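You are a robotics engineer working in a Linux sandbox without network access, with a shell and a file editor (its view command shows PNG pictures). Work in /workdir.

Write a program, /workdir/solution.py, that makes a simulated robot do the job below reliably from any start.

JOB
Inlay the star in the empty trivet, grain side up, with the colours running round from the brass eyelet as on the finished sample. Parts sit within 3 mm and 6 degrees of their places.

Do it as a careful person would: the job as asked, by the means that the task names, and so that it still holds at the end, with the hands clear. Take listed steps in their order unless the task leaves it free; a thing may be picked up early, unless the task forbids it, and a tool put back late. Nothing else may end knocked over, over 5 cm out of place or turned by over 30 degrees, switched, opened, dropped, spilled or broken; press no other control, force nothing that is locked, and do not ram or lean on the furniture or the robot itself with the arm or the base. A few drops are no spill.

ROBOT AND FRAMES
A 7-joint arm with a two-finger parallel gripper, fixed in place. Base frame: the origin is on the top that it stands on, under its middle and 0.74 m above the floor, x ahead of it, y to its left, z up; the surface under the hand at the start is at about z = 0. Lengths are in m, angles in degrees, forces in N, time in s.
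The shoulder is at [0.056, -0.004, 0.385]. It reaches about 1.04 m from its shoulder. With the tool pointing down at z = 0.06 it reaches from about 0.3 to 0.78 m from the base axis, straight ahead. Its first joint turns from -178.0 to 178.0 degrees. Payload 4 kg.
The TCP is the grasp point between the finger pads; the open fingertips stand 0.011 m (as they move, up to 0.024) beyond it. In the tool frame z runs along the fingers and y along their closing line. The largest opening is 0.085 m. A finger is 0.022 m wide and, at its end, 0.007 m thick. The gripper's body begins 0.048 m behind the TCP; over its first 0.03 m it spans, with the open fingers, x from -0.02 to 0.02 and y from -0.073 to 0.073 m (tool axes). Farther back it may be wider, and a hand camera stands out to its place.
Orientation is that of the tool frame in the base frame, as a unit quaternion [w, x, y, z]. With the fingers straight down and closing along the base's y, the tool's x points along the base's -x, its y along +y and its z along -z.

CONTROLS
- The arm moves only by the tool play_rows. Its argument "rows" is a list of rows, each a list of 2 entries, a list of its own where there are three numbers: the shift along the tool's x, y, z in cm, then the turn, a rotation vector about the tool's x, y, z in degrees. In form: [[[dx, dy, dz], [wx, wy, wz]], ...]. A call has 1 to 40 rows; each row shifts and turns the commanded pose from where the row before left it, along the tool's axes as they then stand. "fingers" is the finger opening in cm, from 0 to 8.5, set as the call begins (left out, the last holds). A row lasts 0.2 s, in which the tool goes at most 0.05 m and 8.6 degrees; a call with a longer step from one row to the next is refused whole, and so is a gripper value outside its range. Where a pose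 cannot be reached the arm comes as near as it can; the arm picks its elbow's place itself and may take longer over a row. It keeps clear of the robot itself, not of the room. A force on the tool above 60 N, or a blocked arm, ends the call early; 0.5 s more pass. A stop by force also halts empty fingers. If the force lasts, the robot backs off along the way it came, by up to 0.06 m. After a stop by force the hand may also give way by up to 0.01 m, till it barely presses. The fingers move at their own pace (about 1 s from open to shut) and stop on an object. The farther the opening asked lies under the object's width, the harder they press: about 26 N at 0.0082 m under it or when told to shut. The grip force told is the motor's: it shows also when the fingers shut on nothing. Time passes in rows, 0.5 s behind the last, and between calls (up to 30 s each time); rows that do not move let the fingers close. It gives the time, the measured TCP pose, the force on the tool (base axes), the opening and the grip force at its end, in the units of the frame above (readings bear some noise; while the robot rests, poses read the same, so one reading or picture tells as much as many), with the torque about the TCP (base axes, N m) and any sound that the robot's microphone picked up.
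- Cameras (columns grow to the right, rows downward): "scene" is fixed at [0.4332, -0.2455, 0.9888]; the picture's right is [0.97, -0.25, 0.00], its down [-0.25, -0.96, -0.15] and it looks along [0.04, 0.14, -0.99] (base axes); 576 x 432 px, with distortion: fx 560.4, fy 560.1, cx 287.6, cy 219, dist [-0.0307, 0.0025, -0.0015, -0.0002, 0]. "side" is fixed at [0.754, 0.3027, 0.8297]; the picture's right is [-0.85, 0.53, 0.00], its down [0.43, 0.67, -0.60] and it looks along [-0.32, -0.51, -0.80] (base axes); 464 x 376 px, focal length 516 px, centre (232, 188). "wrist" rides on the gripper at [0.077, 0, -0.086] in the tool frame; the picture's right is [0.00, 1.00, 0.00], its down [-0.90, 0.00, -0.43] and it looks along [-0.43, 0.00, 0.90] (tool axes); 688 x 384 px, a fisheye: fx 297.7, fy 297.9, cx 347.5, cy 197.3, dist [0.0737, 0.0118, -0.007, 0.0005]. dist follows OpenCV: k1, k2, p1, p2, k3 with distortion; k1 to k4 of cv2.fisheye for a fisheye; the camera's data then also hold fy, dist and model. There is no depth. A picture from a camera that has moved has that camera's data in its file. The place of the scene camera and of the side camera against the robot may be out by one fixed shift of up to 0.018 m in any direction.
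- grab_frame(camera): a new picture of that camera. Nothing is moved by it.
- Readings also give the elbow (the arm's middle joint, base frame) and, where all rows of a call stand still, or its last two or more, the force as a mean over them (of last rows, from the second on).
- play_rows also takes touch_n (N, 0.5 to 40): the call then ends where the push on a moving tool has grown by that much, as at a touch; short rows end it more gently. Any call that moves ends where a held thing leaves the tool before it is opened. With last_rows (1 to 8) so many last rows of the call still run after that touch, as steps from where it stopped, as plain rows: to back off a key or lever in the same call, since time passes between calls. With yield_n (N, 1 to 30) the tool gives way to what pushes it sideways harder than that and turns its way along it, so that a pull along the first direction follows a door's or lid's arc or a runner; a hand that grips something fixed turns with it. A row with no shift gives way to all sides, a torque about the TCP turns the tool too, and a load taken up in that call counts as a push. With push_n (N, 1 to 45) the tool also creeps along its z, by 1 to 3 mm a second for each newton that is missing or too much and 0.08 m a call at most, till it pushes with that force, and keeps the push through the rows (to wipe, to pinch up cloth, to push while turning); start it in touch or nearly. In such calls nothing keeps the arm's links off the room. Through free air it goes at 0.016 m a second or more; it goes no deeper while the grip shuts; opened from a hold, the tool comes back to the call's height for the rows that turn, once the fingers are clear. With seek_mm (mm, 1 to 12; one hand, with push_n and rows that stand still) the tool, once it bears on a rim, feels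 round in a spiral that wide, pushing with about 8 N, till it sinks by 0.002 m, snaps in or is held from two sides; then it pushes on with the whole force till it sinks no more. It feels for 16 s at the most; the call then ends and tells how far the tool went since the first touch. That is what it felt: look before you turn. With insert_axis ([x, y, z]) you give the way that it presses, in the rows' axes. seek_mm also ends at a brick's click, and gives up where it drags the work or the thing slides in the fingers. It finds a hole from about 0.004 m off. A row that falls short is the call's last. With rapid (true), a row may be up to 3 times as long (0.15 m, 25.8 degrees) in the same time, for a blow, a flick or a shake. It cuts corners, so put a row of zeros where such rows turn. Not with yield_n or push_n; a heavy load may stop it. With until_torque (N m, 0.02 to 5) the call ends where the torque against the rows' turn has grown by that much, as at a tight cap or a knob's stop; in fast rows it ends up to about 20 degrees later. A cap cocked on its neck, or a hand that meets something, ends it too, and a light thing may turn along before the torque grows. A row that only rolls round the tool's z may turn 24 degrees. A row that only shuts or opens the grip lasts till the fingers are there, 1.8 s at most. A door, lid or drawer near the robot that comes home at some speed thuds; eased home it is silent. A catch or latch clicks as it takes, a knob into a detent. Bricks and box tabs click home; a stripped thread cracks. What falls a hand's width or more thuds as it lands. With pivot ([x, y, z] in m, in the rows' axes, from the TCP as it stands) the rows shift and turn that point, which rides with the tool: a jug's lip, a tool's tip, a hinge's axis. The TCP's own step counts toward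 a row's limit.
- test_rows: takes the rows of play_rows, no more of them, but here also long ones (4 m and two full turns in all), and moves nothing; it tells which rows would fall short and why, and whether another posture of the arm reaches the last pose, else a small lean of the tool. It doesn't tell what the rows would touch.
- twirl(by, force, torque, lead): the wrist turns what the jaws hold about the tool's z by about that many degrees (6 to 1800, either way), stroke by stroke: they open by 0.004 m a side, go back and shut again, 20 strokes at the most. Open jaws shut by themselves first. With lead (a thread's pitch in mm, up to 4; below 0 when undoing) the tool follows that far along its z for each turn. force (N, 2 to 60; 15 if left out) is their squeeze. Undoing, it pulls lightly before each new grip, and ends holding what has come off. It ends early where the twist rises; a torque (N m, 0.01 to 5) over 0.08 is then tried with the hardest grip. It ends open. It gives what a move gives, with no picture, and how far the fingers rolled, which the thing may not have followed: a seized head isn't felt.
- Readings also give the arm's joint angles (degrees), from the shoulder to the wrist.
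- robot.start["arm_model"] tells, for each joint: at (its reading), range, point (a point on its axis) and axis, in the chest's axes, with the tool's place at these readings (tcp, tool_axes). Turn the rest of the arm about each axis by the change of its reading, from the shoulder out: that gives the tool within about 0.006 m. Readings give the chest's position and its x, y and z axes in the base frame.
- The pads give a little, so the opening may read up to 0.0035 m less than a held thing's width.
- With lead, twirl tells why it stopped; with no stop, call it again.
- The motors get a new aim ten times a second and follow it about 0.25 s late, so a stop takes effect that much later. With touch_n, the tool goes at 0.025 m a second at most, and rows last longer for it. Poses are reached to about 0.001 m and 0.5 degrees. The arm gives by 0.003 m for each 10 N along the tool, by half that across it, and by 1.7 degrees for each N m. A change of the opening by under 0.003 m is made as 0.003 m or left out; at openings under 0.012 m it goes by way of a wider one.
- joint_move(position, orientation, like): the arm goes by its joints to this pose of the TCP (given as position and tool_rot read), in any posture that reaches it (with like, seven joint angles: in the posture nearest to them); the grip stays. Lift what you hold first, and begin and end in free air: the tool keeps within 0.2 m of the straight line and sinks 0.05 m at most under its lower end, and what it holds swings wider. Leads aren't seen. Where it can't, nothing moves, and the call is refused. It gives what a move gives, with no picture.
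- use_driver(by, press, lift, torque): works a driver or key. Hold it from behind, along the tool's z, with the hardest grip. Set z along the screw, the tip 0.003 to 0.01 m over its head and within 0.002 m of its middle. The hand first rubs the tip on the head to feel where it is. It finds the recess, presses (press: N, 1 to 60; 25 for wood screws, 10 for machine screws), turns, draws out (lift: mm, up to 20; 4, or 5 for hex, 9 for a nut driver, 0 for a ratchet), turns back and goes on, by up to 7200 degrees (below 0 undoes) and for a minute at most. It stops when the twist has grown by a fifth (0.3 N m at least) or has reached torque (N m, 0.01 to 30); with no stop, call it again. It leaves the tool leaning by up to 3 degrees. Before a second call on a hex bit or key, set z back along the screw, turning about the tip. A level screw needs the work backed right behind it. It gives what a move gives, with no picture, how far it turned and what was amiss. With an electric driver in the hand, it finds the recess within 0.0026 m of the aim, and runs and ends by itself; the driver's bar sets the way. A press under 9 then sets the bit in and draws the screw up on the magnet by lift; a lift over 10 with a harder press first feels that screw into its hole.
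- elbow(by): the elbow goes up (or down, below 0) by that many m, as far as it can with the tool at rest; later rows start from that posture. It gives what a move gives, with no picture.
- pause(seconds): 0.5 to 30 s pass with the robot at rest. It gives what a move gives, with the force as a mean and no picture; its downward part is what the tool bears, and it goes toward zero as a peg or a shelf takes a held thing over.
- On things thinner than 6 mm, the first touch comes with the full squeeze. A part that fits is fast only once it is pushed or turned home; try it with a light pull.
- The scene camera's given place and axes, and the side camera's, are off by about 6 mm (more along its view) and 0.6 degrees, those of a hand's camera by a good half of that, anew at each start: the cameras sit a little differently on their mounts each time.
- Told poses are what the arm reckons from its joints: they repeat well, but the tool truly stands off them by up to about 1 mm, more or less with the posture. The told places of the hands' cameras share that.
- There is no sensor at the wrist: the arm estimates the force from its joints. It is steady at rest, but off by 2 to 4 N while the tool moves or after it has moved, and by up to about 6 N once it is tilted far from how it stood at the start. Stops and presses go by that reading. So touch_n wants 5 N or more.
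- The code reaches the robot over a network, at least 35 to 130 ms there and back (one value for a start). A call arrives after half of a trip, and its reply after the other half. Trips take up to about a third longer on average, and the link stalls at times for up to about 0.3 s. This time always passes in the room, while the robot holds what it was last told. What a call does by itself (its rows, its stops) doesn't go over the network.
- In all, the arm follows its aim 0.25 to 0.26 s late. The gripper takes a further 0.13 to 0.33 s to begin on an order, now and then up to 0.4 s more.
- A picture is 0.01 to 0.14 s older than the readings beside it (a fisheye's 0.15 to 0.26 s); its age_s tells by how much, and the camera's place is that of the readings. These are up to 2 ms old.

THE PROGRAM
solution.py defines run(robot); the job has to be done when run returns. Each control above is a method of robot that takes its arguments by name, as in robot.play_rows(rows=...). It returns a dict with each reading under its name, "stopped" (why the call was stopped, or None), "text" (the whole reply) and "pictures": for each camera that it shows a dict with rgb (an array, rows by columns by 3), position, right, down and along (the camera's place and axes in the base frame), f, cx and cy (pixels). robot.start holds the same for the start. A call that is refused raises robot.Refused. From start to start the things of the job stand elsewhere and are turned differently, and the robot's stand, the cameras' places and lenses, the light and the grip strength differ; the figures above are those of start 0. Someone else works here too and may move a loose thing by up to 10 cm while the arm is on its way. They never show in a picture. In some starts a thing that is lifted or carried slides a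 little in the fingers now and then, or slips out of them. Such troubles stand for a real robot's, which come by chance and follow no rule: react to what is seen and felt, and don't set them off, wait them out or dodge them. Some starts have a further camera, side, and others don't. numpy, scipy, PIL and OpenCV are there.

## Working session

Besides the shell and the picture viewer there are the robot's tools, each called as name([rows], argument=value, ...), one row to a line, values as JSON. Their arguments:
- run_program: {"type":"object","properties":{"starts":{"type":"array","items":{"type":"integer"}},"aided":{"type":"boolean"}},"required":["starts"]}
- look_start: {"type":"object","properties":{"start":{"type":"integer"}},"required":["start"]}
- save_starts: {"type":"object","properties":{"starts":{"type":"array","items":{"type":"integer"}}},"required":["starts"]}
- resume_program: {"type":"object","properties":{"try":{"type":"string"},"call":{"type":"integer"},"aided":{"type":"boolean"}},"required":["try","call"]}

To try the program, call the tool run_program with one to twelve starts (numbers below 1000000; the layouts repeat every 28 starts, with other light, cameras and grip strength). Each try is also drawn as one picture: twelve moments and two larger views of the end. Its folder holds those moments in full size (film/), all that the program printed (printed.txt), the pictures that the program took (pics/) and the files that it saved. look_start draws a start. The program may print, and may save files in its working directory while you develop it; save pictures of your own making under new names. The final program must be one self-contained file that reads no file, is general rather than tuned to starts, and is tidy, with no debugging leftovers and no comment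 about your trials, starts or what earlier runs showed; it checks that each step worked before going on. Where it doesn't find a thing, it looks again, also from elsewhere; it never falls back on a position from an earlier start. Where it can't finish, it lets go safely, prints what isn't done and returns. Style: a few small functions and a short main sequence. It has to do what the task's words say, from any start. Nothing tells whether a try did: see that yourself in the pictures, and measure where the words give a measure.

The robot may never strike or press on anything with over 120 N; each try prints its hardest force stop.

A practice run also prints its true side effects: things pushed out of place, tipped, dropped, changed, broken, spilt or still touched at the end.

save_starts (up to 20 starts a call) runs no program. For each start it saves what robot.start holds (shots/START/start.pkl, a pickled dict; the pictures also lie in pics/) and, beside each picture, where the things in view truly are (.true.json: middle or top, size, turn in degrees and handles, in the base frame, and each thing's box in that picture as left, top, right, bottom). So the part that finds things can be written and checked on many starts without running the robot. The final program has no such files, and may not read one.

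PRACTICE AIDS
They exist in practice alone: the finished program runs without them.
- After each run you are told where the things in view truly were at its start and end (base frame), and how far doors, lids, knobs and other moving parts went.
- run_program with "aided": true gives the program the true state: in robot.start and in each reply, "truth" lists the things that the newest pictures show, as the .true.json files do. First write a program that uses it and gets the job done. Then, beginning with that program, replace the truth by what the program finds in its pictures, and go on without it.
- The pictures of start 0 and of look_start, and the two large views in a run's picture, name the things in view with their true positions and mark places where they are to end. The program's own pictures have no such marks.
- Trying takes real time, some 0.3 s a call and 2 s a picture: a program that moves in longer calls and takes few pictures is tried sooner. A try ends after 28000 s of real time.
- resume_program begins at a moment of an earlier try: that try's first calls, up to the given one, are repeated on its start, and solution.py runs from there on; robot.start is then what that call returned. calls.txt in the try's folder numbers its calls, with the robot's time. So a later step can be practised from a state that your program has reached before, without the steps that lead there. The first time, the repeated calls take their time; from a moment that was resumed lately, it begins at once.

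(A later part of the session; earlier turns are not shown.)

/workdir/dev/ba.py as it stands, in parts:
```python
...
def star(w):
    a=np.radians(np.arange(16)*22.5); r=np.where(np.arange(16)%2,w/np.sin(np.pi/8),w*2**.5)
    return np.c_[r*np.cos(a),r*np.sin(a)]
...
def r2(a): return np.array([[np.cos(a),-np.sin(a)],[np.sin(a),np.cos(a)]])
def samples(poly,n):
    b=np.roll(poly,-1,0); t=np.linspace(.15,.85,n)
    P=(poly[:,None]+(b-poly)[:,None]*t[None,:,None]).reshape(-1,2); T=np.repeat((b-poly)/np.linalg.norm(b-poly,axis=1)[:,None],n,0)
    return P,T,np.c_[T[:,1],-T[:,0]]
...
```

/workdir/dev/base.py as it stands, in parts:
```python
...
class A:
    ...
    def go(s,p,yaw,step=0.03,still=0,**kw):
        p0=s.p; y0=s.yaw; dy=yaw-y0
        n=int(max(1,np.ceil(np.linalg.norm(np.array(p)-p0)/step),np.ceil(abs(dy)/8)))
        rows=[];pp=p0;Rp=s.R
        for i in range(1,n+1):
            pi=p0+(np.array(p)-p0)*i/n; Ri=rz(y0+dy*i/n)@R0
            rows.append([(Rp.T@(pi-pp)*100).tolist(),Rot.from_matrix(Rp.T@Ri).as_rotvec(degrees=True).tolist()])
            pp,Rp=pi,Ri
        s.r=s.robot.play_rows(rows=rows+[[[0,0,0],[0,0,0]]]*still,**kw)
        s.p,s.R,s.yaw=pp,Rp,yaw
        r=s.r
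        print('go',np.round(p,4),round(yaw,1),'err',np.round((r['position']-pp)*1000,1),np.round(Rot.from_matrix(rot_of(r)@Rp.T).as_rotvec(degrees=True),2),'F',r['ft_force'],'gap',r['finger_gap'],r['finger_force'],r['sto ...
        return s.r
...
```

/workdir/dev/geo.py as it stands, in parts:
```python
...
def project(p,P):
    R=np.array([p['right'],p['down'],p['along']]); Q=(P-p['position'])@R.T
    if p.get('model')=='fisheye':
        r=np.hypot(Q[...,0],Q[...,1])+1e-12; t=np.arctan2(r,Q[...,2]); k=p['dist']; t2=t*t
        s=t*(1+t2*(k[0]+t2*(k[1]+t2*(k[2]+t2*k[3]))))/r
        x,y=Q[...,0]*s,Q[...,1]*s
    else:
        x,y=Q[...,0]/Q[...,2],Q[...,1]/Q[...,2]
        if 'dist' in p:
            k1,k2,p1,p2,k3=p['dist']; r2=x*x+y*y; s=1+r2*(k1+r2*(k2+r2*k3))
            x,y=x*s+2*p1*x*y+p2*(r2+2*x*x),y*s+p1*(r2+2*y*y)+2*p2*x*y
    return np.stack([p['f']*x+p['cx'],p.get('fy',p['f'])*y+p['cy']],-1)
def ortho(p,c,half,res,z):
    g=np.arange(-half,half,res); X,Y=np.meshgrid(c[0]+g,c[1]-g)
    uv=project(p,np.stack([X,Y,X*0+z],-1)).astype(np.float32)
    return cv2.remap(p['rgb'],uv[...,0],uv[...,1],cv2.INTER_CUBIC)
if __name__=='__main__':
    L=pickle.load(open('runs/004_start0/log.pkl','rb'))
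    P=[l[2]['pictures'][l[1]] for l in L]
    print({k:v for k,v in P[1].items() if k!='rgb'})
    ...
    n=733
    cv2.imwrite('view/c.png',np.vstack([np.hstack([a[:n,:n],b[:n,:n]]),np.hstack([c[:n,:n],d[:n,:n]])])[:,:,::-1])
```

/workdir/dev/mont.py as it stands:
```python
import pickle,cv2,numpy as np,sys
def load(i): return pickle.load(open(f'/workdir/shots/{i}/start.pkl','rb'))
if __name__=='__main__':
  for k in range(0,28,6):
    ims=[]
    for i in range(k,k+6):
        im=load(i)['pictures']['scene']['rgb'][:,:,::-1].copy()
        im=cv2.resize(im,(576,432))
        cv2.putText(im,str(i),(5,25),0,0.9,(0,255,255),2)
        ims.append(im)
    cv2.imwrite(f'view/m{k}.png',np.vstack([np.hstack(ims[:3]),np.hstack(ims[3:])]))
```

```bash
cd /workdir; cat > dev/stats.py <<'E'
from geo import *
import json
from mont import load
def truth(i):
    s=load(i); th={}
    for c in s['pictures']:
        for t in json.load(open(f'/workdir/shots/{i}/pics/000_{c}.true.json'))['things']: th[(t['name'],tuple(t['centre']))]=t
    return s,list(th.values())
if __name__=='__main__':
  ims=[]
  for i in range(18,30):
    im=load(i)['pictures']['scene']['rgb'][:,:,::-1].copy(); im=cv2.resize(im,(400,300)); cv2.putText(im,str(i),(5,25),0,0.9,(0,255,255),2); ims.append(im)
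  cv2.imwrite('view/c.png',np.vstack([np.hstack(ims[k:k+4]) for k in (0,4,8)]))
  for i in range(40):
    s,th=truth(i)
    D=np.array([t['centre'][:2] for t in th if 'diamond' in t['name']])
    lf=[t for t in th if t['name']=='leaflet']; cl=cs=None
    if lf:
        a=np.radians(lf[0]['yaw']); R=np.array([[np.cos(a),np.sin(a)],[-np.sin(a),np.cos(a)]])
        f=lambda P:np.linalg.norm(np.maximum(abs((P-lf[0]['centre'][:2])@R.T)-[.21,.0965],0),axis=1).min().round(3)
        cl=f(D); cs=f(np.array([s['position'][:2]]))
    w=s['pictures']['wrist']
    print(i,'rmax',np.linalg.norm(D,axis=1).max().round(3),'leaflet',cl,cs,'z0',s['position'][2],s['joint angles'][2::2],w['rgb'].shape[:2],w['f'],len(s['pictures']),end='\n')
E
python3 dev/stats.py
```

```text
0 rmax 0.756 leaflet 0.238 0.142 z0 0.291 [3.5, -1.5, -133.2] (384, 688) 297.7 3
1 rmax 0.75 leaflet None None z0 0.265 [45.3, -28.4, -146.0] (384, 688) 297.7 3
2 rmax 0.73 leaflet 0.163 0.116 z0 0.2731 [-54.0, 36.1, 142.1] (384, 688) 297.7 3
3 rmax 0.709 leaflet 0.228 0.069 z0 0.2518 [4.8, -2.7, -128.9] (384, 688) 297.7 3
4 rmax 0.698 leaflet 0.17 0.076 z0 0.3236 [5.2, -2.8, -129.7] (384, 688) 297.7 3
5 rmax 0.734 leaflet 0.14 0.016 z0 0.2525 [4.6, -2.5, -128.6] (384, 688) 297.7 3
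6 rmax 0.688 leaflet 0.088 0.002 z0 0.2664 [6.0, -3.2, -112.9] (384, 688) 297.7 3
7 rmax 0.795 leaflet None None z0 0.269 [44.2, -27.3, -143.9] (384, 688) 297.7 3
8 rmax 0.632 leaflet None None z0 0.3231 [51.0, -27.1, -147.0] (384, 688) 297.7 3
9 rmax 0.809 leaflet None None z0 0.2594 [-52.1, 38.2, 142.9] (384, 688) 297.7 3
10 rmax 0.688 leaflet None None z0 0.3447 [47.7, -23.8, -142.9] (384, 688) 297.7 3
11 rmax 0.77 leaflet 0.179 0.0 z0 0.2571 [2.8, -1.3, -122.9] (384, 688) 297.7 3
12 rmax 0.696 leaflet None None z0 0.3058 [52.1, -29.1, -143.9] (384, 688) 297.7 3
13 rmax 0.677 leaflet None None z0 0.3374 [-65.7, 37.9, 142.4] (384, 688) 297.7 3
14 rmax 0.682 leaflet None None z0 0.2897 [-32.9, 20.7, 137.0] (384, 688) 297.7 3
15 rmax 0.722 leaflet None None z0 0.2471 [-32.9, 23.0, 137.1] (384, 688) 297.7 3
16 rmax 0.712 leaflet None None z0 0.3323 [-66.1, 41.1, 145.3] (384, 688) 297.7 3
17 rmax 0.821 leaflet None None z0 0.3511 [-6.6, 1.5, 129.9] (384, 688) 297.7 3
18 rmax 0.693 leaflet 0.088 0.11 z0 0.3122 [6.3, -3.2, -134.0] (384, 688) 297.7 3
19 rmax 0.74 leaflet None None z0 0.3299 [82.9, -47.7, -137.3] (384, 688) 297.7 3
20 rmax 0.649 leaflet None None z0 0.2584 [46.7, -32.1, -144.3] (384, 688) 297.7 3
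21 rmax 0.711 leaflet None None z0 0.3376 [52.4, -28.3, -142.2] (384, 688) 297.7 3
22 rmax 0.784 leaflet None None z0 0.2435 [47.5, -32.1, -145.5] (384, 688) 297.7 3
23 rmax 0.691 leaflet 0.093 0.0 z0 0.3167 [2.7, -1.3, -119.9] (384, 688) 297.7 3
24 rmax 0.716 leaflet None None z0 0.3169 [-48.0, 27.9, 137.2] (384, 688) 297.7 3
25 rmax 0.788 leaflet None None z0 0.2903 [-53.3, 33.8, 142.8] (384, 688) 297.7 3
26 rmax 0.758 leaflet None None z0 0.3059 [-16.1, 8.6, 136.0] (384, 688) 297.7 3
27 rmax 0.747 leaflet 0.199 0.127 z0 0.2908 [10.3, -4.9, -134.7] (384, 688) 297.7 3
28 rmax 0.756 leaflet None None z0 0.2544 [47.8, -31.2, -149.7] (384, 688) 297.7 3
29 rmax 0.75 leaflet None None z0 0.2667 [-27.7, 15.0, 136.7] (384, 688) 297.7 3
30 rmax 0.73 leaflet None None z0 0.325 [-5.9, 3.0, 101.1] (384, 688) 297.7 3
31 rmax 0.709 leaflet None None z0 0.2687 [38.4, -26.3, -137.8] (384, 688) 297.7 3
32 rmax 0.698 leaflet 0.17 0.043 z0 0.2611 [3.2, -1.6, -125.6] (384, 688) 297.7 3
33 rmax 0.734 leaflet None None z0 0.3504 [-53.3, 28.9, 149.9] (384, 688) 297.7 3
34 rmax 0.688 leaflet None None z0 0.3054 [38.8, -20.0, -138.4] (384, 688) 297.7 3
35 rmax 0.795 leaflet None None z0 0.2466 [-20.0, 14.1, 136.2] (384, 688) 297.7 3
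36 rmax 0.632 leaflet None None z0 0.3134 [50.4, -27.4, -141.4] (384, 688) 297.7 3
37 rmax 0.809 leaflet 0.176 0.071 z0 0.2962 [19.4, -9.2, -136.1] (384, 688) 297.7 3
38 rmax 0.688 leaflet None None z0 0.2675 [-36.0, 19.4, 137.5] (384, 688) 297.7 3
39 rmax 0.77 leaflet None None z0 0.251 [-23.9, 13.0, 136.1] (384, 688) 297.7 3
```

View /workdir/view/c.png

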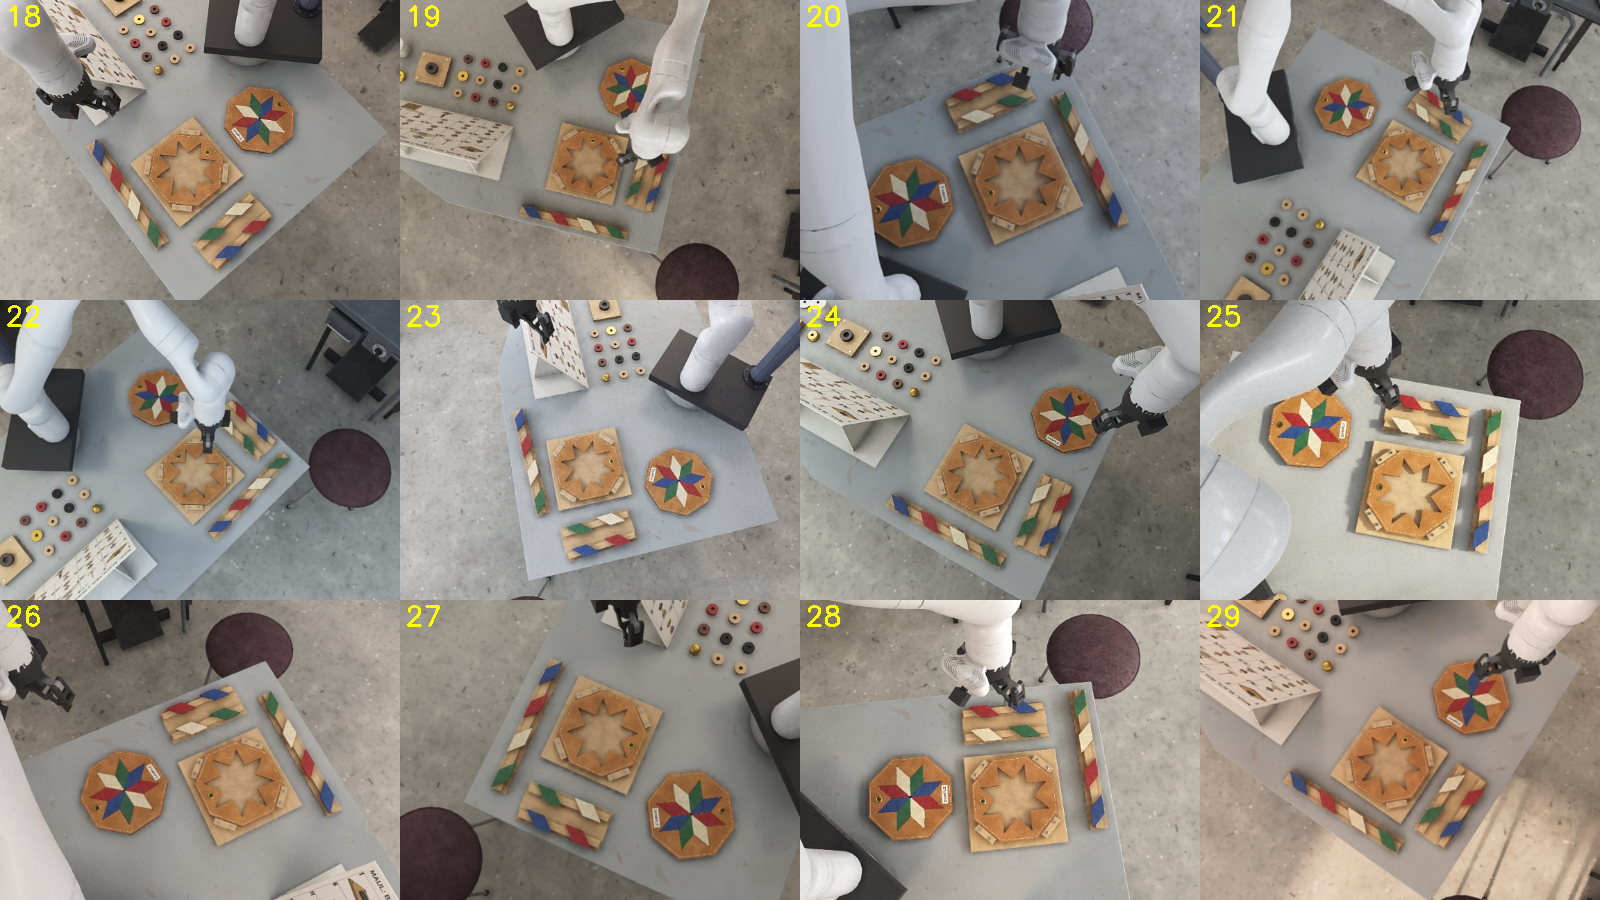

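```bash
cd /workdir; cat > dev/col.py <<'E'
from stats import *
from ba import star,r2
def chroma(rgb):
    l=np.log(rgb.astype(np.float32)+8); return np.stack([l[...,0]-l[...,1],l[...,1]-l[...,2],l[...,1]],-1)
res=.002
def tmpl(a):
    n=62; t=np.full((2*n+1,2*n+1),.3,np.float32); f=lambda P:np.int32(np.round((P@r2(a).T*[1,-1]/res+n)*16))
    o=np.radians(np.arange(8)*45+22.5)
    cv2.fillPoly(t,[f(np.c_[np.cos(o),np.sin(o)]*.112)],1,shift=4); cv2.fillPoly(t,[f(star(.034))],.3,shift=4); return t
S={}
for i in range(40):
    s,th=truth(i); th2=truth(i%28)[1]+(truth(i+28)[1] if i<12 else [])
    tv=[t for t in th+th2 if 'trivet' in t['name']]
    if not tv: continue
    tv=tv[0]; a=np.radians(tv['yaw'])
    for c,p in s['pictures'].items():
        ch=chroma(p['rgb']); m=p['rgb'].max(-1)>50; wb=np.median(ch[m],0)
        o=chroma(ortho(p,tv['centre'],.16,res,.018))-wb
        sc=cv2.matchTemplate(np.ascontiguousarray(o[...,0]+o[...,1]),tmpl(a),cv2.TM_CCOEFF_NORMED); _,mx,_,loc=cv2.minMaxLoc(sc)
        if mx<.5: continue
        off=np.array([loc[0]+62-80,-(loc[1]+62-80)])*res
        def smp(n,xy,z):
            uv=project(p,np.r_[np.array(xy)+off,z]).round().astype(int)
            if 3<uv[0]<ch.shape[1]-3 and 3<uv[1]<ch.shape[0]-3:
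                v=np.median(ch[uv[1]-1:uv[1]+2,uv[0]-1:uv[0]+2].reshape(-1,3),0)-wb
                if n=='d': n='red' if v[0]>.5 else 'green' if v[0]<-.2 and v[1]>.05 else 'blue' if v[1]<-.25 else 'cream' if v[1]>.08 else 'other'
                S.setdefault((n,c=='wrist'),[]).append(v)
        C=np.array(tv['centre'][:2])
        smp('floor',C,.012)
        for k in (0,4,6): smp('orange',C+r2(a+k*np.pi/4)@[.08,0],.018)
        for k in (1,7): smp('wood',C+r2(a)@[.107,.06*(1 if k==1 else -1)],.008)
        smp('table',C+r2(a)@[-.15,0],0)
        for t in th:
            if 'diamond' in t['name']: smp('d',t['centre'][:2],.019)
for k,v in sorted(S.items()):
    v=np.array(v); print(k,len(v),*[np.round(np.percentile(v[:,j],[3,15,50,85,97]),2) for j in range(3)])
for i in range(28):
    D=np.array([t['centre'][:2] for t in truth(i)[1] if 'diamond' in t['name']]); print(i,np.sort(np.linalg.norm(D-[.06,0],axis=1))[-3:].round(3),end='; ')
E
python3 dev/col.py
```

```text
('blue', False) 138 [-0.33 -0.3  -0.26 -0.21 -0.15] [-0.52 -0.49 -0.47 -0.41 -0.34] [-0.71 -0.65 -0.56 -0.45 -0.31]
('blue', True) 44 [-0.31 -0.3  -0.25 -0.19 -0.15] [-0.51 -0.48 -0.43 -0.35 -0.29] [-0.72 -0.63 -0.46 -0.31 -0.18]
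('cream', False) 113 [0.01 0.02 0.03 0.04 0.05] [0.08 0.09 0.11 0.12 0.14] [0.21 0.25 0.3  0.37 0.43]
('cream', True) 18 [0.01 0.01 0.02 0.03 0.03] [0.08 0.09 0.09 0.1  0.11] [0.15 0.19 0.24 0.29 0.33]
('floor', False) 70 [0.11 0.14 0.15 0.16 0.17] [0.18 0.2  0.21 0.23 0.24] [-0.05 -0.03  0.04  0.17  0.23]
('floor', True) 29 [0.02 0.09 0.12 0.14 0.15] [-0.    0.15  0.19  0.2   0.21] [-0.97 -0.09  0.04  0.14  0.24]
('green', False) 140 [-0.53 -0.48 -0.44 -0.39 -0.3 ] [0.18 0.22 0.25 0.29 0.35] [-0.45 -0.4  -0.32 -0.19 -0.14]
('green', True) 41 [-0.51 -0.49 -0.42 -0.35 -0.26] [0.13 0.19 0.23 0.27 0.29] [-0.47 -0.35 -0.25 -0.06  0.03]
('orange', False) 210 [0.25 0.29 0.32 0.35 0.37] [0.3  0.36 0.41 0.46 0.51] [-0.28 -0.22 -0.15 -0.04  0.04]
('orange', True) 87 [0.09 0.22 0.28 0.32 0.33] [0.1  0.28 0.4  0.45 0.51] [-0.57 -0.25 -0.12  0.04  0.12]
('other', False) 31 [-0.03 -0.    0.02  0.03  0.43] [-0.07 -0.    0.07  0.08  0.08] [-0.89  0.06  0.35  0.42  0.51]
('other', True) 79 [-0.12 -0.02  0.01  0.02  0.34] [-0.21 -0.03  0.01  0.07  0.08] [-1.24 -1.11  0.13  0.35  0.45]
('red', False) 138 [0.67 0.8  0.88 0.97 1.04] [-0.1  -0.09 -0.07 -0.06 -0.04] [-1.06 -0.99 -0.87 -0.76 -0.57]
('red', True) 50 [0.58 0.68 0.86 0.94 1.01] [-0.11 -0.09 -0.07 -0.06 -0.04] [-1.07 -0.98 -0.84 -0.55 -0.42]
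('table', False) 70 [-0.04 -0.04 -0.03 -0.01 -0.01] [-0.06 -0.04 -0.03 -0.01 -0.01] [0.02 0.07 0.12 0.23 0.3 ]
('table', True) 25 [-0.05 -0.04 -0.03 -0.02 -0.01] [-0.05 -0.04 -0.03 -0.02 -0.01] [-0.    0.04  0.14  0.25  0.32]
('wood', False) 140 [0.11 0.15 0.17 0.19 0.21] [0.19 0.21 0.25 0.27 0.3 ] [-0.3  -0.22 -0.11  0.07  0.19]
('wood', True) 58 [-0.    0.09  0.13  0.15  0.16] [-0.03  0.16  0.21  0.24  0.26] [-1.1  -0.15 -0.03  0.1   0.23]
0 [0.618 0.653 0.698]; 1 [0.644 0.688 0.691]; 2 [0.627 0.631 0.68 ]; 3 [0.568 0.602 0.649]; 4 [0.58  0.588 0.639]; 5 [0.63  0.653 0.675]; 6 [0.586 0.594 0.633]; 7 [0.649 0.682 0.735]; 8 [0.508 0.52  0.573]; 9 [0.686 0.694 0.749]; 10 [0.582 0.599 0.632]; 11 [0.654 0.655 0.711]; 12 [0.594 0.599 0.64 ]; 13 [0.56  0.574 0.618]; 14 [0.574 0.593 0.626]; 15 [0.585 0.611 0.662]; 16 [0.621 0.633 0.655]; 17 [0.709 0.71  0.776]; 18 [0.598 0.628 0.636]; 19 [0.618 0.641 0.682]; 20 [0.554 0.571 0.592]; 21 [0.596 0.618 0.653]; 22 [0.67  0.671 0.724]; 23 [0.593 0.62  0.631]; 24 [0.619 0.634 0.658]; 25 [0.649 0.675 0.729]; 26 [0.649 0.664 0.699]; 27 [0.631 0.642 0.688]; 
```

```bash
cd /workdir; cat > dev/vision.py <<'E'
"""Inlays the eight leather diamonds in the empty trivet, in the colour order of the sample."""
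from collections import Counter, namedtuple

import cv2
import numpy as np
from scipy.ndimage import gaussian_filter1d, map_coordinates
from scipy.optimize import least_squares
from scipy.spatial.transform import Rotation

# Lengths are in m and angles in degrees. A pose is [x, y, z, turn, tilt about x, tilt about y]
# of the middle of a thing's top face.
THICKNESS = 0.006       # of a diamond, and the depth of the recess
WIDTH = 0.033           # of a diamond, between parallel sides
POINT_WIDTH = 0.034     # of a point of the recess
TRIVET_RADIUS = 0.112
EYELET_RADIUS = 0.079   # from the trivet's middle to the eyelet
TRIVET_TOP = 0.018
SAMPLE_TOP = 0.010
SIN, COS = np.sin(np.pi / 8), np.cos(np.pi / 8)

COLOURS = ('red', 'green', 'blue', 'cream')
HUES = {'red': (0.86, -0.07), 'green': (-0.43, 0.24), 'blue': (-0.25, -0.45), 'cream': (0.02, 0.10),
        'leather': (0.31, 0.41), 'wood': (0.15, 0.22), 'grey': (-0.03, -0.03)}  # log R/G, log G/B

Piece = namedtuple('Piece', 'colour pose score')


# ---------------------------------------------------------------- geometry

def heading(angle):
    """Level unit vectors at these angles."""
    a = np.radians(angle)
    return np.stack([np.cos(a), np.sin(a), np.zeros_like(a)], -1)


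def wrap(angle, period=360):
    return (angle + period / 2) % period - period / 2


def flat_pose(position, turn):
    return np.r_[position, turn, 0.0, 0.0]


def axes_of(pose):
    return Rotation.from_euler('ZXY', pose[3:], degrees=True).as_matrix()


def placed(pose, points):
    return pose[:3] + points @ axes_of(pose).T


def apart(a, b):
    return np.linalg.norm(a[:2] - b[:2])


def slot_pose(trivet, slot, radius=POINT_WIDTH / 2 / SIN):
    """Where a diamond lies in the star; slots count anticlockwise from the eyelet."""
    angle = 22.5 + 45 * slot
    return flat_pose(placed(trivet, radius * heading(angle)), trivet[3] + angle)


# Outlines run with their own leather on the left.
DIAMOND = heading(90.0 * np.arange(4)) * WIDTH / 2 / np.array([[SIN], [COS]] * 2)
STAR = heading(-22.5 * np.arange(16)) * POINT_WIDTH / np.array([[np.sqrt(0.5)], [SIN]] * 8)
OCTAGON = heading(22.5 + 45.0 * np.arange(8)) * TRIVET_RADIUS


def along_sides(outline, count=7):
    """Points on each side of an outline, with the side's direction and its normal off the leather."""
    sides = np.roll(outline, -1, 0) - outline
    points = outline[:, None] + sides[:, None] * np.linspace(0.16, 0.84, count)[:, None]
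    tangents = np.repeat(sides / np.linalg.norm(sides, axis=1, keepdims=True), count, 0)
    return points.reshape(-1, 3), tangents, np.cross(tangents, [0, 0, 1])


# ---------------------------------------------------------------- pictures

def tone(rgb):
    """Log R/G, log G/B and log G."""
    r, g, b = np.moveaxis(np.log(np.maximum(rgb, 0).astype(np.float32) + 8), -1, 0)
    return np.stack([r - g, g - b, g], -1)


def hue_name(tones):
    gaps = np.linalg.norm(tones[..., None, :2] - np.array(list(HUES.values())), axis=-1)
    return np.array(list(HUES))[gaps.argmin(-1)]


class View:
    """A picture with its camera; mount corrects the camera's place, grey its colour cast."""

    def __init__(self, picture, mount=np.zeros(6), grey=None):
        self.picture = picture
        self.rgb = picture['rgb']
        told = np.array([picture['right'], picture['down'], picture['along']])
        self.position = picture['position'] + mount[:3] @ told
        self.axes = Rotation.from_rotvec(mount[3:], degrees=True).as_matrix().T @ told
        self.grey = np.median(tone(self.rgb[self.rgb.max(-1) > 50]), 0) if grey is None else grey

    def pixels(self, points):
        camera = self.picture
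        x, y, z = np.moveaxis((points - self.position) @ self.axes.T, -1, 0)
        k = camera.get('dist', np.zeros(5))
        if camera.get('model') == 'fisheye':
            radius = np.hypot(x, y) + 1e-12
            angle = np.arctan2(radius, z)
            scale = angle * np.polyval([*k[::-1], 1], np.minimum(angle, 1.5) ** 2) / radius
            x, y = x * scale, y * scale
        else:
            x, y = x / np.maximum(z, 1e-3), y / np.maximum(z, 1e-3)
            r2 = np.minimum(x * x + y * y, 1)
            scale = np.polyval([k[4], k[1], k[0], 1], r2)
            x, y = (x * scale + 2 * k[2] * x * y + k[3] * (r2 + 2 * x * x),
                    y * scale + 2 * k[3] * x * y + k[2] * (r2 + 2 * y * y))
        return np.stack([camera['f'] * x + camera['cx'], camera.get('fy', camera['f']) * y + camera['cy']], -1)

    def colours(self, points):
        """RGB at these points; black outside the picture."""
        u, v = np.moveaxis(self.pixels(points), -1, 0)
        return np.stack([map_coordinates(self.rgb[..., c], [v, u], np.float32, order=1) for c in range(3)], -1)

    def tones(self, points):
        return tone(self.colours(points)) - self.grey


# ---------------------------------------------------------------- finding things

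CELL = 0.002


def grid(centre, half):
    """A level square of points round a centre, rows along y."""
    steps = np.arange(-round(half / CELL), round(half / CELL) + 1) * CELL
    x, y = np.meshgrid(steps, steps)
    return centre[:3] + np.stack([x, y, np.zeros_like(x)], -1)


def drawn(outline, turn, half):
    """The outline, turned and filled, on a grid."""
    middle = round(half / CELL)
    image = np.zeros((2 * middle + 1,) * 2, np.uint8)
    corners = placed(flat_pose([0, 0, 0], turn), outline)[:, :2] / CELL + middle
    cv2.fillPoly(image, [np.int32(np.round(corners * 16))], 1, shift=4)
    return image.astype(np.float32)


def find_edges(view, samples, pose, hues, reach):
    """Where the leather ends across each sample point: its pixel, the normal there, and if it is seen."""
    points, tangents, normals = samples
    across = np.linspace(-1.6 * reach, 1.6 * reach, 49)
    strips = (points[:, None, None] + normals[:, None, None] * across[:, None, None]
              + tangents[:, None, None] * np.linspace(-0.002, 0.002, 7)[:, None])
    profiles = view.colours(placed(pose, strips)).mean(2)
    inner, outer = profiles[:, :7].mean(1), profiles[:, -7:].mean(1)
    # Weights that are blind to the outer colour, however deeply it is shaded.
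    along_outer = (inner * outer).sum(1) / (1.002 * (outer * outer).sum(1) + 1)
    weights = inner - along_outer[:, None] * outer
    weights /= np.linalg.norm(weights, axis=1, keepdims=True) + 1e-6
    fall = -gaussian_filter1d(np.einsum('nkc,nc->nk', profiles, weights), 2.5, order=1, mode='nearest')
    peak = fall[:, 8:-8].argmax(1) + 8
    before, top, after = (fall[np.arange(len(peak)), peak + i] for i in (-1, 0, 1))
    shift = np.clip((after - before) / np.maximum(4 * top - 2 * (before + after), 1e-6), -1, 1)
    found = points + normals * np.interp(peak + shift, np.arange(49), across)[:, None]
    seen = (np.isin(hue_name(tone(inner) - view.grey), hues) & (((inner - outer) * weights).sum(1) > 5)
            & (top >= np.maximum(before, after)) & (profiles.max(2).min(1) > 5))
    pixels = view.pixels(placed(pose, found))
    ahead = view.pixels(placed(pose, found + 0.001 * tangents)) - pixels
    return pixels, ahead[:, ::-1] * [1, -1] / (np.linalg.norm(ahead, axis=1, keepdims=True) + 1e-9), seen


def misfit(view, samples, pose, edges):
    """Distances in pixels between an outline and the edges found for it."""
    pixels, normals, seen = edges
    return ((view.pixels(placed(pose, samples[0])) - pixels) * normals).sum(1) * seen


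def fit(view, samples, pose, hues, leeway, reaches):
    """Fits an outline to a picture; leeway is how far each part of the pose is expected to be off.

    Gives the pose and which sample points agree with it."""
    leeway, change = np.array(leeway), np.zeros(6)
    for reach in reaches:
        edges = find_edges(view, samples, pose + leeway * change, hues, reach)
        change = least_squares(
            lambda c: np.r_[misfit(view, samples, pose + leeway * c, edges), 0.2 * c],
            change, loss='soft_l1' if reach > 0.003 else 'cauchy', f_scale=0.4).x
    pose = pose + leeway * change
    return pose, edges[2] & (np.abs(misfit(view, samples, pose, edges)) < 0.8)


def find_stars(view, centre, half):
    """Rough poses, up to an eighth of a turn, of the empty trivet and of the sample."""
    points = grid(np.r_[centre[:2], TRIVET_TOP], half)
    names = hue_name(cv2.blur(view.tones(points), (3, 3)))
    leather = np.float32(names == 'leather')
    fillings = {'trivet': np.float32(names == 'wood'), 'sample': np.float32(np.isin(names, COLOURS[:3]))}
    best = {}
    for turn in range(0, 45, 5):
        star, rim = drawn(STAR, turn, 0.13), drawn(OCTAGON, turn, 0.13)
        frame = cv2.filter2D(leather, -1, (rim - star) / (rim - star).sum() - star / star.sum()
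                             - 0.5 * (1 - rim) / (1 - rim).sum(), borderType=cv2.BORDER_CONSTANT)
        for name, filling in fillings.items():
            score = np.minimum(frame, 1.5 * cv2.filter2D(filling, -1, star / star.sum()))
            at = np.unravel_index(score.argmax(), score.shape)
            if score[at] > best.get(name, (0.4,))[0]:
                best[name] = score[at], flat_pose(points[at], turn)
    return {name: pose for name, (_, pose) in best.items()}


def fit_star(view, pose, reaches=(0.004, 0.002), samples=along_sides(STAR)):
    pose, agree = fit(view, samples, pose, ['leather'], [0.005, 0.005, 0.005, 3, 0, 0], reaches)
    return pose if agree.sum() >= 25 else None


def turned_to_eyelet(view, pose):
    """The star's pose with its x axis pointing at the eyelet, or None where no eyelet shows."""
    ring = heading(22.5 * np.arange(16))
    places = EYELET_RADIUS * heading(45.0 * np.arange(8))[:, None]
    hole = view.tones(placed(pose, places + 0.002 * ring))[..., 2].mean(1)
    around = view.tones(placed(pose, places + 0.012 * ring))
    darkness = (np.median(around[..., 2], 1) - hole) * ((hue_name(around) == 'leather').mean(1) > 0.7)
    second, first = np.sort(darkness)[-2:]
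    if first < 0.2 or first < 2 * second:
        return None
    return pose + [0, 0, 0, 45 * darkness.argmax(), 0, 0]


def colour_at(view, pose):
    """The name of the hue that fills a diamond's outline, or None where it is mixed."""
    points = np.concatenate([along_sides(DIAMOND * scale, 4)[0] for scale in (0.25, 0.5, 0.7)])
    name, count = Counter(hue_name(view.tones(placed(pose, points)))).most_common(1)[0]
    return str(name) if count > 0.65 * len(points) else None


def read_star(view, pose):
    return tuple(colour_at(view, slot_pose(pose, slot)) for slot in range(8))


def side_kernels(turn):
    """For each side of a diamond, a filter that compares a band inside it with a band outside."""
    x = grid(np.zeros(3), 0.05) @ axes_of(flat_pose([0, 0, 0], turn))
    for point, tangent, normal in zip(*(a[1::3] for a in along_sides(DIAMOND, 3))):
        out = (x - point) @ normal
        band = (np.abs((x - point) @ tangent - 0.4 * out * np.sign(point @ tangent)) < 0.016) * (np.abs(out) < 0.007)
        inside, outside = band * (out < -0.001), band * (out > 0.001)
        yield np.float32(inside / inside.sum() - outside / outside.sum())


def find_diamonds(view, centre, half):
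    """All diamonds that show in a square round the centre, the clearest first."""
    points = grid(centre, half)
    tones = view.tones(points)
    likeness = -np.linalg.norm(tones[..., None, :2] - np.float32([HUES[c] for c in COLOURS]), axis=-1)
    likeness[..., 3] = np.maximum(likeness[..., 3], -0.2) + 0.7 * np.maximum(tones[..., 2], -0.2)
    turns = range(0, 180, 6)
    scores = np.array([np.min([cv2.filter2D(likeness, -1, k) for k in side_kernels(turn)], 0) for turn in turns])
    best = scores.max(0)
    peaks = np.argwhere((best > 0.12) & (best == cv2.dilate(best, np.ones((15, 15), np.uint8))))
    pieces = [Piece(COLOURS[c], flat_pose(points[i, j], turns[scores[:, i, j, c].argmax()]), best[i, j, c])
              for i, j, c in peaks]
    return sorted((p for p in pieces if colour_at(view, p.pose) == p.colour), key=lambda p: -p.score)
E
cat > dev/t_find.py <<'E'
from vision import *
from stats import truth
import sys,time
for i in range(int(sys.argv[1]),int(sys.argv[2])):
    s,th=truth(i); th=th+truth(i%28)[1]+(truth(i+28)[1] if i<12 else [])
    D=np.unique([t['centre'] for t in th if 'diamond' in t['name']],axis=0); tv=[t for t in th if 'trivet' in t['name']]
    for c,p in s['pictures'].items():
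        t0=time.time(); v=View(p); st=find_stars(v,np.array([.45,.05]),.62); o=f'{i} {c:5s}'
        for n,q in st.items():
            if n=='sample': q[2]=SAMPLE_TOP
            f=fit_star(v,q,(.006,.004)); e=None if f is None else turned_to_eyelet(v,f)
            if n=='trivet': o+=f' T {apart(q,np.array(tv[0]["centre"]))*1000 if tv else -1:.0f} '+('nofit' if f is None else 'noeye' if e is None else f'{e[3]:.0f}')
            else: o+=' S '+('nofit' if f is None else 'noeye' if e is None else ''.join((x or '?')[0] if x!='grey' else 'y' for x in read_star(v,e)))
        P=find_diamonds(v,np.r_[D.mean(0)[:2]-[.05,0],.019],.42)
        good=[p for p in P if np.linalg.norm(D[:,:2]-p.pose[:2],axis=1).min()<.025]
        bad=[(p.colour,round(float(p.score),2),p.pose[:2].round(2).tolist()) for p in P if not any(p is g for g in good) and not('sample' in st and apart(p.pose,st['sample'])<.1)]
        print(o,'D',len(good),[round(float(p.score),2) for p in good if p.colour=='cream'],bad or '')
E
(python3 dev/t_find.py 0 14 > /tmp/a.txt & python3 dev/t_find.py 14 28 > /tmp/b.txt; wait); cat /tmp/a.txt /tmp/b.txt
```

```text
0 scene T 10 135 S bgcrbgcr D 8 [0.38, 0.36] 
0 wrist T 8 135 S bgcrbgcr D 6 [0.27, 0.22] 
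0 side  T 9 135 S bgcrbgcr D 8 [0.32, 0.27] 
1 scene T 14 136 S bgcrbgcr D 8 [0.31, 0.24] 
1 wrist T 1 135 S noeye D 8 [0.26, 0.15] 
1 side  T 11 135 S bgcrbgcr D 8 [0.27, 0.26] 
2 scene T 19 180 S bgcrbgcr D 8 [0.33, 0.22] 
2 wrist T 4 noeye D 8 [0.27, 0.22] 
2 side  T 17 180 S bgcrbgcr D 8 [0.29, 0.23] 
3 scene T 11 135 S bgcrbgcr D 8 [0.4, 0.38] 
3 wrist T 11 135 S bgcrbgcr D 7 [0.33, 0.2] 
3 side  T 9 135 S bgcrbgcr D 8 [0.35, 0.22] 
4 scene T 7 135 S bgcrbgcr D 8 [0.37, 0.24] 
4 wrist T 8 135 S noeye D 6 [0.25] 
4 side  T 7 135 S bgcrbgcr D 8 [0.42, 0.29] 
5 scene T 10 135 S bgcrbgcr D 8 [0.35, 0.29] [('cream', 0.16, [0.21, -0.38]), ('cream', 0.15, [0.24, -0.49])]
5 wrist T 17 135 S bgcrbgcr D 5 [0.28, 0.28] [('red', 0.3, [0.61, 0.07])]
5 side  T 9 135 S bgcrbgcr D 8 [0.34, 0.21] [('cream', 0.15, [0.17, -0.41]), ('cream', 0.12, [0.2, -0.4])]
6 scene T 21 135 S bgcrbgcr D 7 [0.31] [('cream', 0.39, [0.52, 0.01])]
6 wrist T 8 135 S bgcrbgcr D 6 [0.23, 0.2] 
6 side  T 10 135 S bgcrbgcr D 8 [0.34, 0.19] 
7 scene T 11 136 S bgcrbgcr D 7 [0.39, 0.3] 
7 wrist T 2 135 D 8 [0.36, 0.18] [('green', 0.23, [0.38, 0.15]), ('blue', 0.23, [0.39, 0.12])]
7 side  T 9 135 S bgcrbgcr D 8 [0.34, 0.3] 
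8 scene T 13 135 S bgcrbgcr D 8 [0.43, 0.33] 
8 wrist D 7 [0.29] 
8 side  T 16 135 S bgcrbgcr D 6 [0.33] [('blue', 0.29, [0.41, -0.32]), ('cream', 0.17, [0.55, -0.2])]
9 scene T 17 noeye S bgcrbgcr D 8 [0.28, 0.28] 
9 wrist T 4 135 D 6 [0.23] [('blue', 0.62, [0.47, 0.15]), ('red', 0.56, [0.45, 0.12]), ('green', 0.44, [0.47, 0.18]), ('cream', 0.36, [0.45, 0.2])]
9 side  S bgcrbgcr D 4 [0.21] 
10 scene T 15 135 S bgcrbgcr D 8 [0.4, 0.3] 
10 wrist T 4 135 D 8 [0.33, 0.18] [('green', 0.26, [0.37, 0.1]), ('cream', 0.23, [0.36, 0.13])]
10 side  S bgcrbgcr D 5 [0.28, 0.13] [('cream', 0.15, [0.11, -0.6])]
11 scene T 20 135 S bgcrbgcr D 8 [0.38, 0.28] 
11 wrist T 14 135 S bgcrbgcr D 4 [0.23] 
11 side  T 7 135 S bgcrbgcr D 8 [0.36, 0.29] [('blue', 0.15, [0.58, 0.33])]
12 scene T 15 135 S bgcrbgcr D 8 [0.39, 0.39] 
12 wrist T 1 noeye D 8 [0.36, 0.22] 
12 side  T 4 noeye S bgcrbgcr D 8 [0.26, 0.25] [('blue', 0.16, [0.66, 0.08]), ('blue', 0.16, [0.69, 0.06]), ('blue', 0.15, [0.57, 0.14]), ('blue', 0.14, [0.6, 0.12]), ('blue', 0.14, [0.71, -0.39]), ('blue', 0.12, [0.53, 0.17])]
13 scene T 1 136 S bgcrbgcr D 8 [0.36, 0.35] 
13 wrist T 5 noeye D 7 [0.26] 
13 side  T 11 135 S bgcrbgcr D 8 [0.32, 0.26] 
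14 scene T -1 135 S bgcrbgcr D 8 [0.37, 0.32] 
14 wrist D 3 [] 
14 side  T -1 135 S bgcrbgcr D 8 [0.31, 0.29] [('cream', 0.13, [0.85, -0.15]), ('cream', 0.12, [0.89, -0.12])]
15 scene T 5 135 S bgcrbgcr D 8 [0.39, 0.27] 
15 wrist T 14 135 D 6 [0.25] 
15 side  T 9 noeye S bgcrbgcr D 8 [0.26, 0.24] 
16 scene T 15 135 S bgcrbgcr D 8 [0.43, 0.31] 
16 wrist T 2 135 D 7 [0.24] 
16 side  T 5 noeye S bgcrbgcr D 8 [0.26, 0.18] 
17 scene T 13 180 S bgcrbgcr D 8 [0.43, 0.41] 
17 wrist T 1 180 S noeye D 7 [0.33, 0.13] 
17 side  T 2 noeye S bgcrbgcr D 8 [0.38, 0.34] 
18 scene T 15 135 S bgcrbgcr D 8 [0.41, 0.32] 
18 wrist T 10 135 S bgcrbgcr D 8 [0.27, 0.23] 
18 side  T 5 135 S noeye D 8 [0.36, 0.34] 
19 scene T 2 135 S bgcrbgcr D 7 [0.31] 
19 wrist T 5 135 D 8 [0.36, 0.14] 
19 side  T 13 135 S bgcrby?r D 8 [0.4, 0.37] [('blue', 0.18, [0.44, -0.56]), ('blue', 0.14, [0.47, -0.56])]
20 scene T 11 135 S bgcrbgcr D 8 [0.36, 0.31] 
20 wrist D 8 [0.43, 0.28] 
20 side  T 10 noeye S bgcrbgcr D 8 [0.34, 0.26] 
21 scene T 16 135 S bgcrbgcr D 8 [0.38, 0.29] 
21 wrist T 2 noeye D 8 [0.39, 0.18] 
21 side  T 7 135 S bgcrbgcr D 8 [0.36, 0.24] 
22 scene T 9 135 S bgcrbgcr D 7 [0.34] [('cream', 0.13, [0.28, -0.33])]
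22 wrist T 4 135 D 8 [0.34, 0.19] [('blue', 0.61, [0.42, 0.15]), ('red', 0.58, [0.4, 0.12]), ('green', 0.42, [0.41, 0.18]), ('cream', 0.25, [0.38, 0.2])]
22 side  T 5 noeye S bgcrbgcr D 8 [0.32, 0.31] 
23 scene T -1 135 S bgcrbgcr D 8 [0.34, 0.24] 
23 wrist T -1 135 S bgcrbgcr D 6 [0.15, 0.14] 
23 side  T -1 135 S bgcrbgcr D 8 [0.26, 0.18] 
24 scene T 15 135 S bgcrbgcr D 8 [0.37, 0.33] 
24 wrist T 13 135 D 7 [0.28] [('blue', 0.62, [0.42, 0.15]), ('red', 0.62, [0.39, 0.13]), ('cream', 0.52, [0.4, 0.2]), ('red', 0.47, [0.37, 0.2]), ('green', 0.45, [0.42, 0.18]), ('cream', 0.12, [0.37, 0.13])]
24 side  T 4 135 S bgcrbgcr D 8 [0.27, 0.21] 
25 scene T 14 135 S bgcrbgcr D 8 [0.31, 0.21] 
25 wrist T 5 135 D 8 [0.25, 0.13] [('blue', 0.69, [0.43, 0.17]), ('red', 0.55, [0.41, 0.14]), ('cream', 0.47, [0.4, 0.22]), ('green', 0.4, [0.42, 0.2])]
25 side  T 6 135 S bgcrbgcr D 8 [0.25, 0.21] 
26 scene T -1 135 S bgcrbgcr D 8 [0.39, 0.3] 
26 wrist T -1 135 S bgcrbgcr D 5 [0.21] 
26 side  T -1 135 S bgcrbgcr D 8 [0.29, 0.28] 
27 scene T 14 135 S bgcrbgcr D 8 [0.38, 0.31] 
27 wrist T 5 135 S bgcrbgcr D 6 [0.31, 0.23] 
27 side  T 13 135 S bgcrbgcr D 8 [0.34, 0.18] 
```

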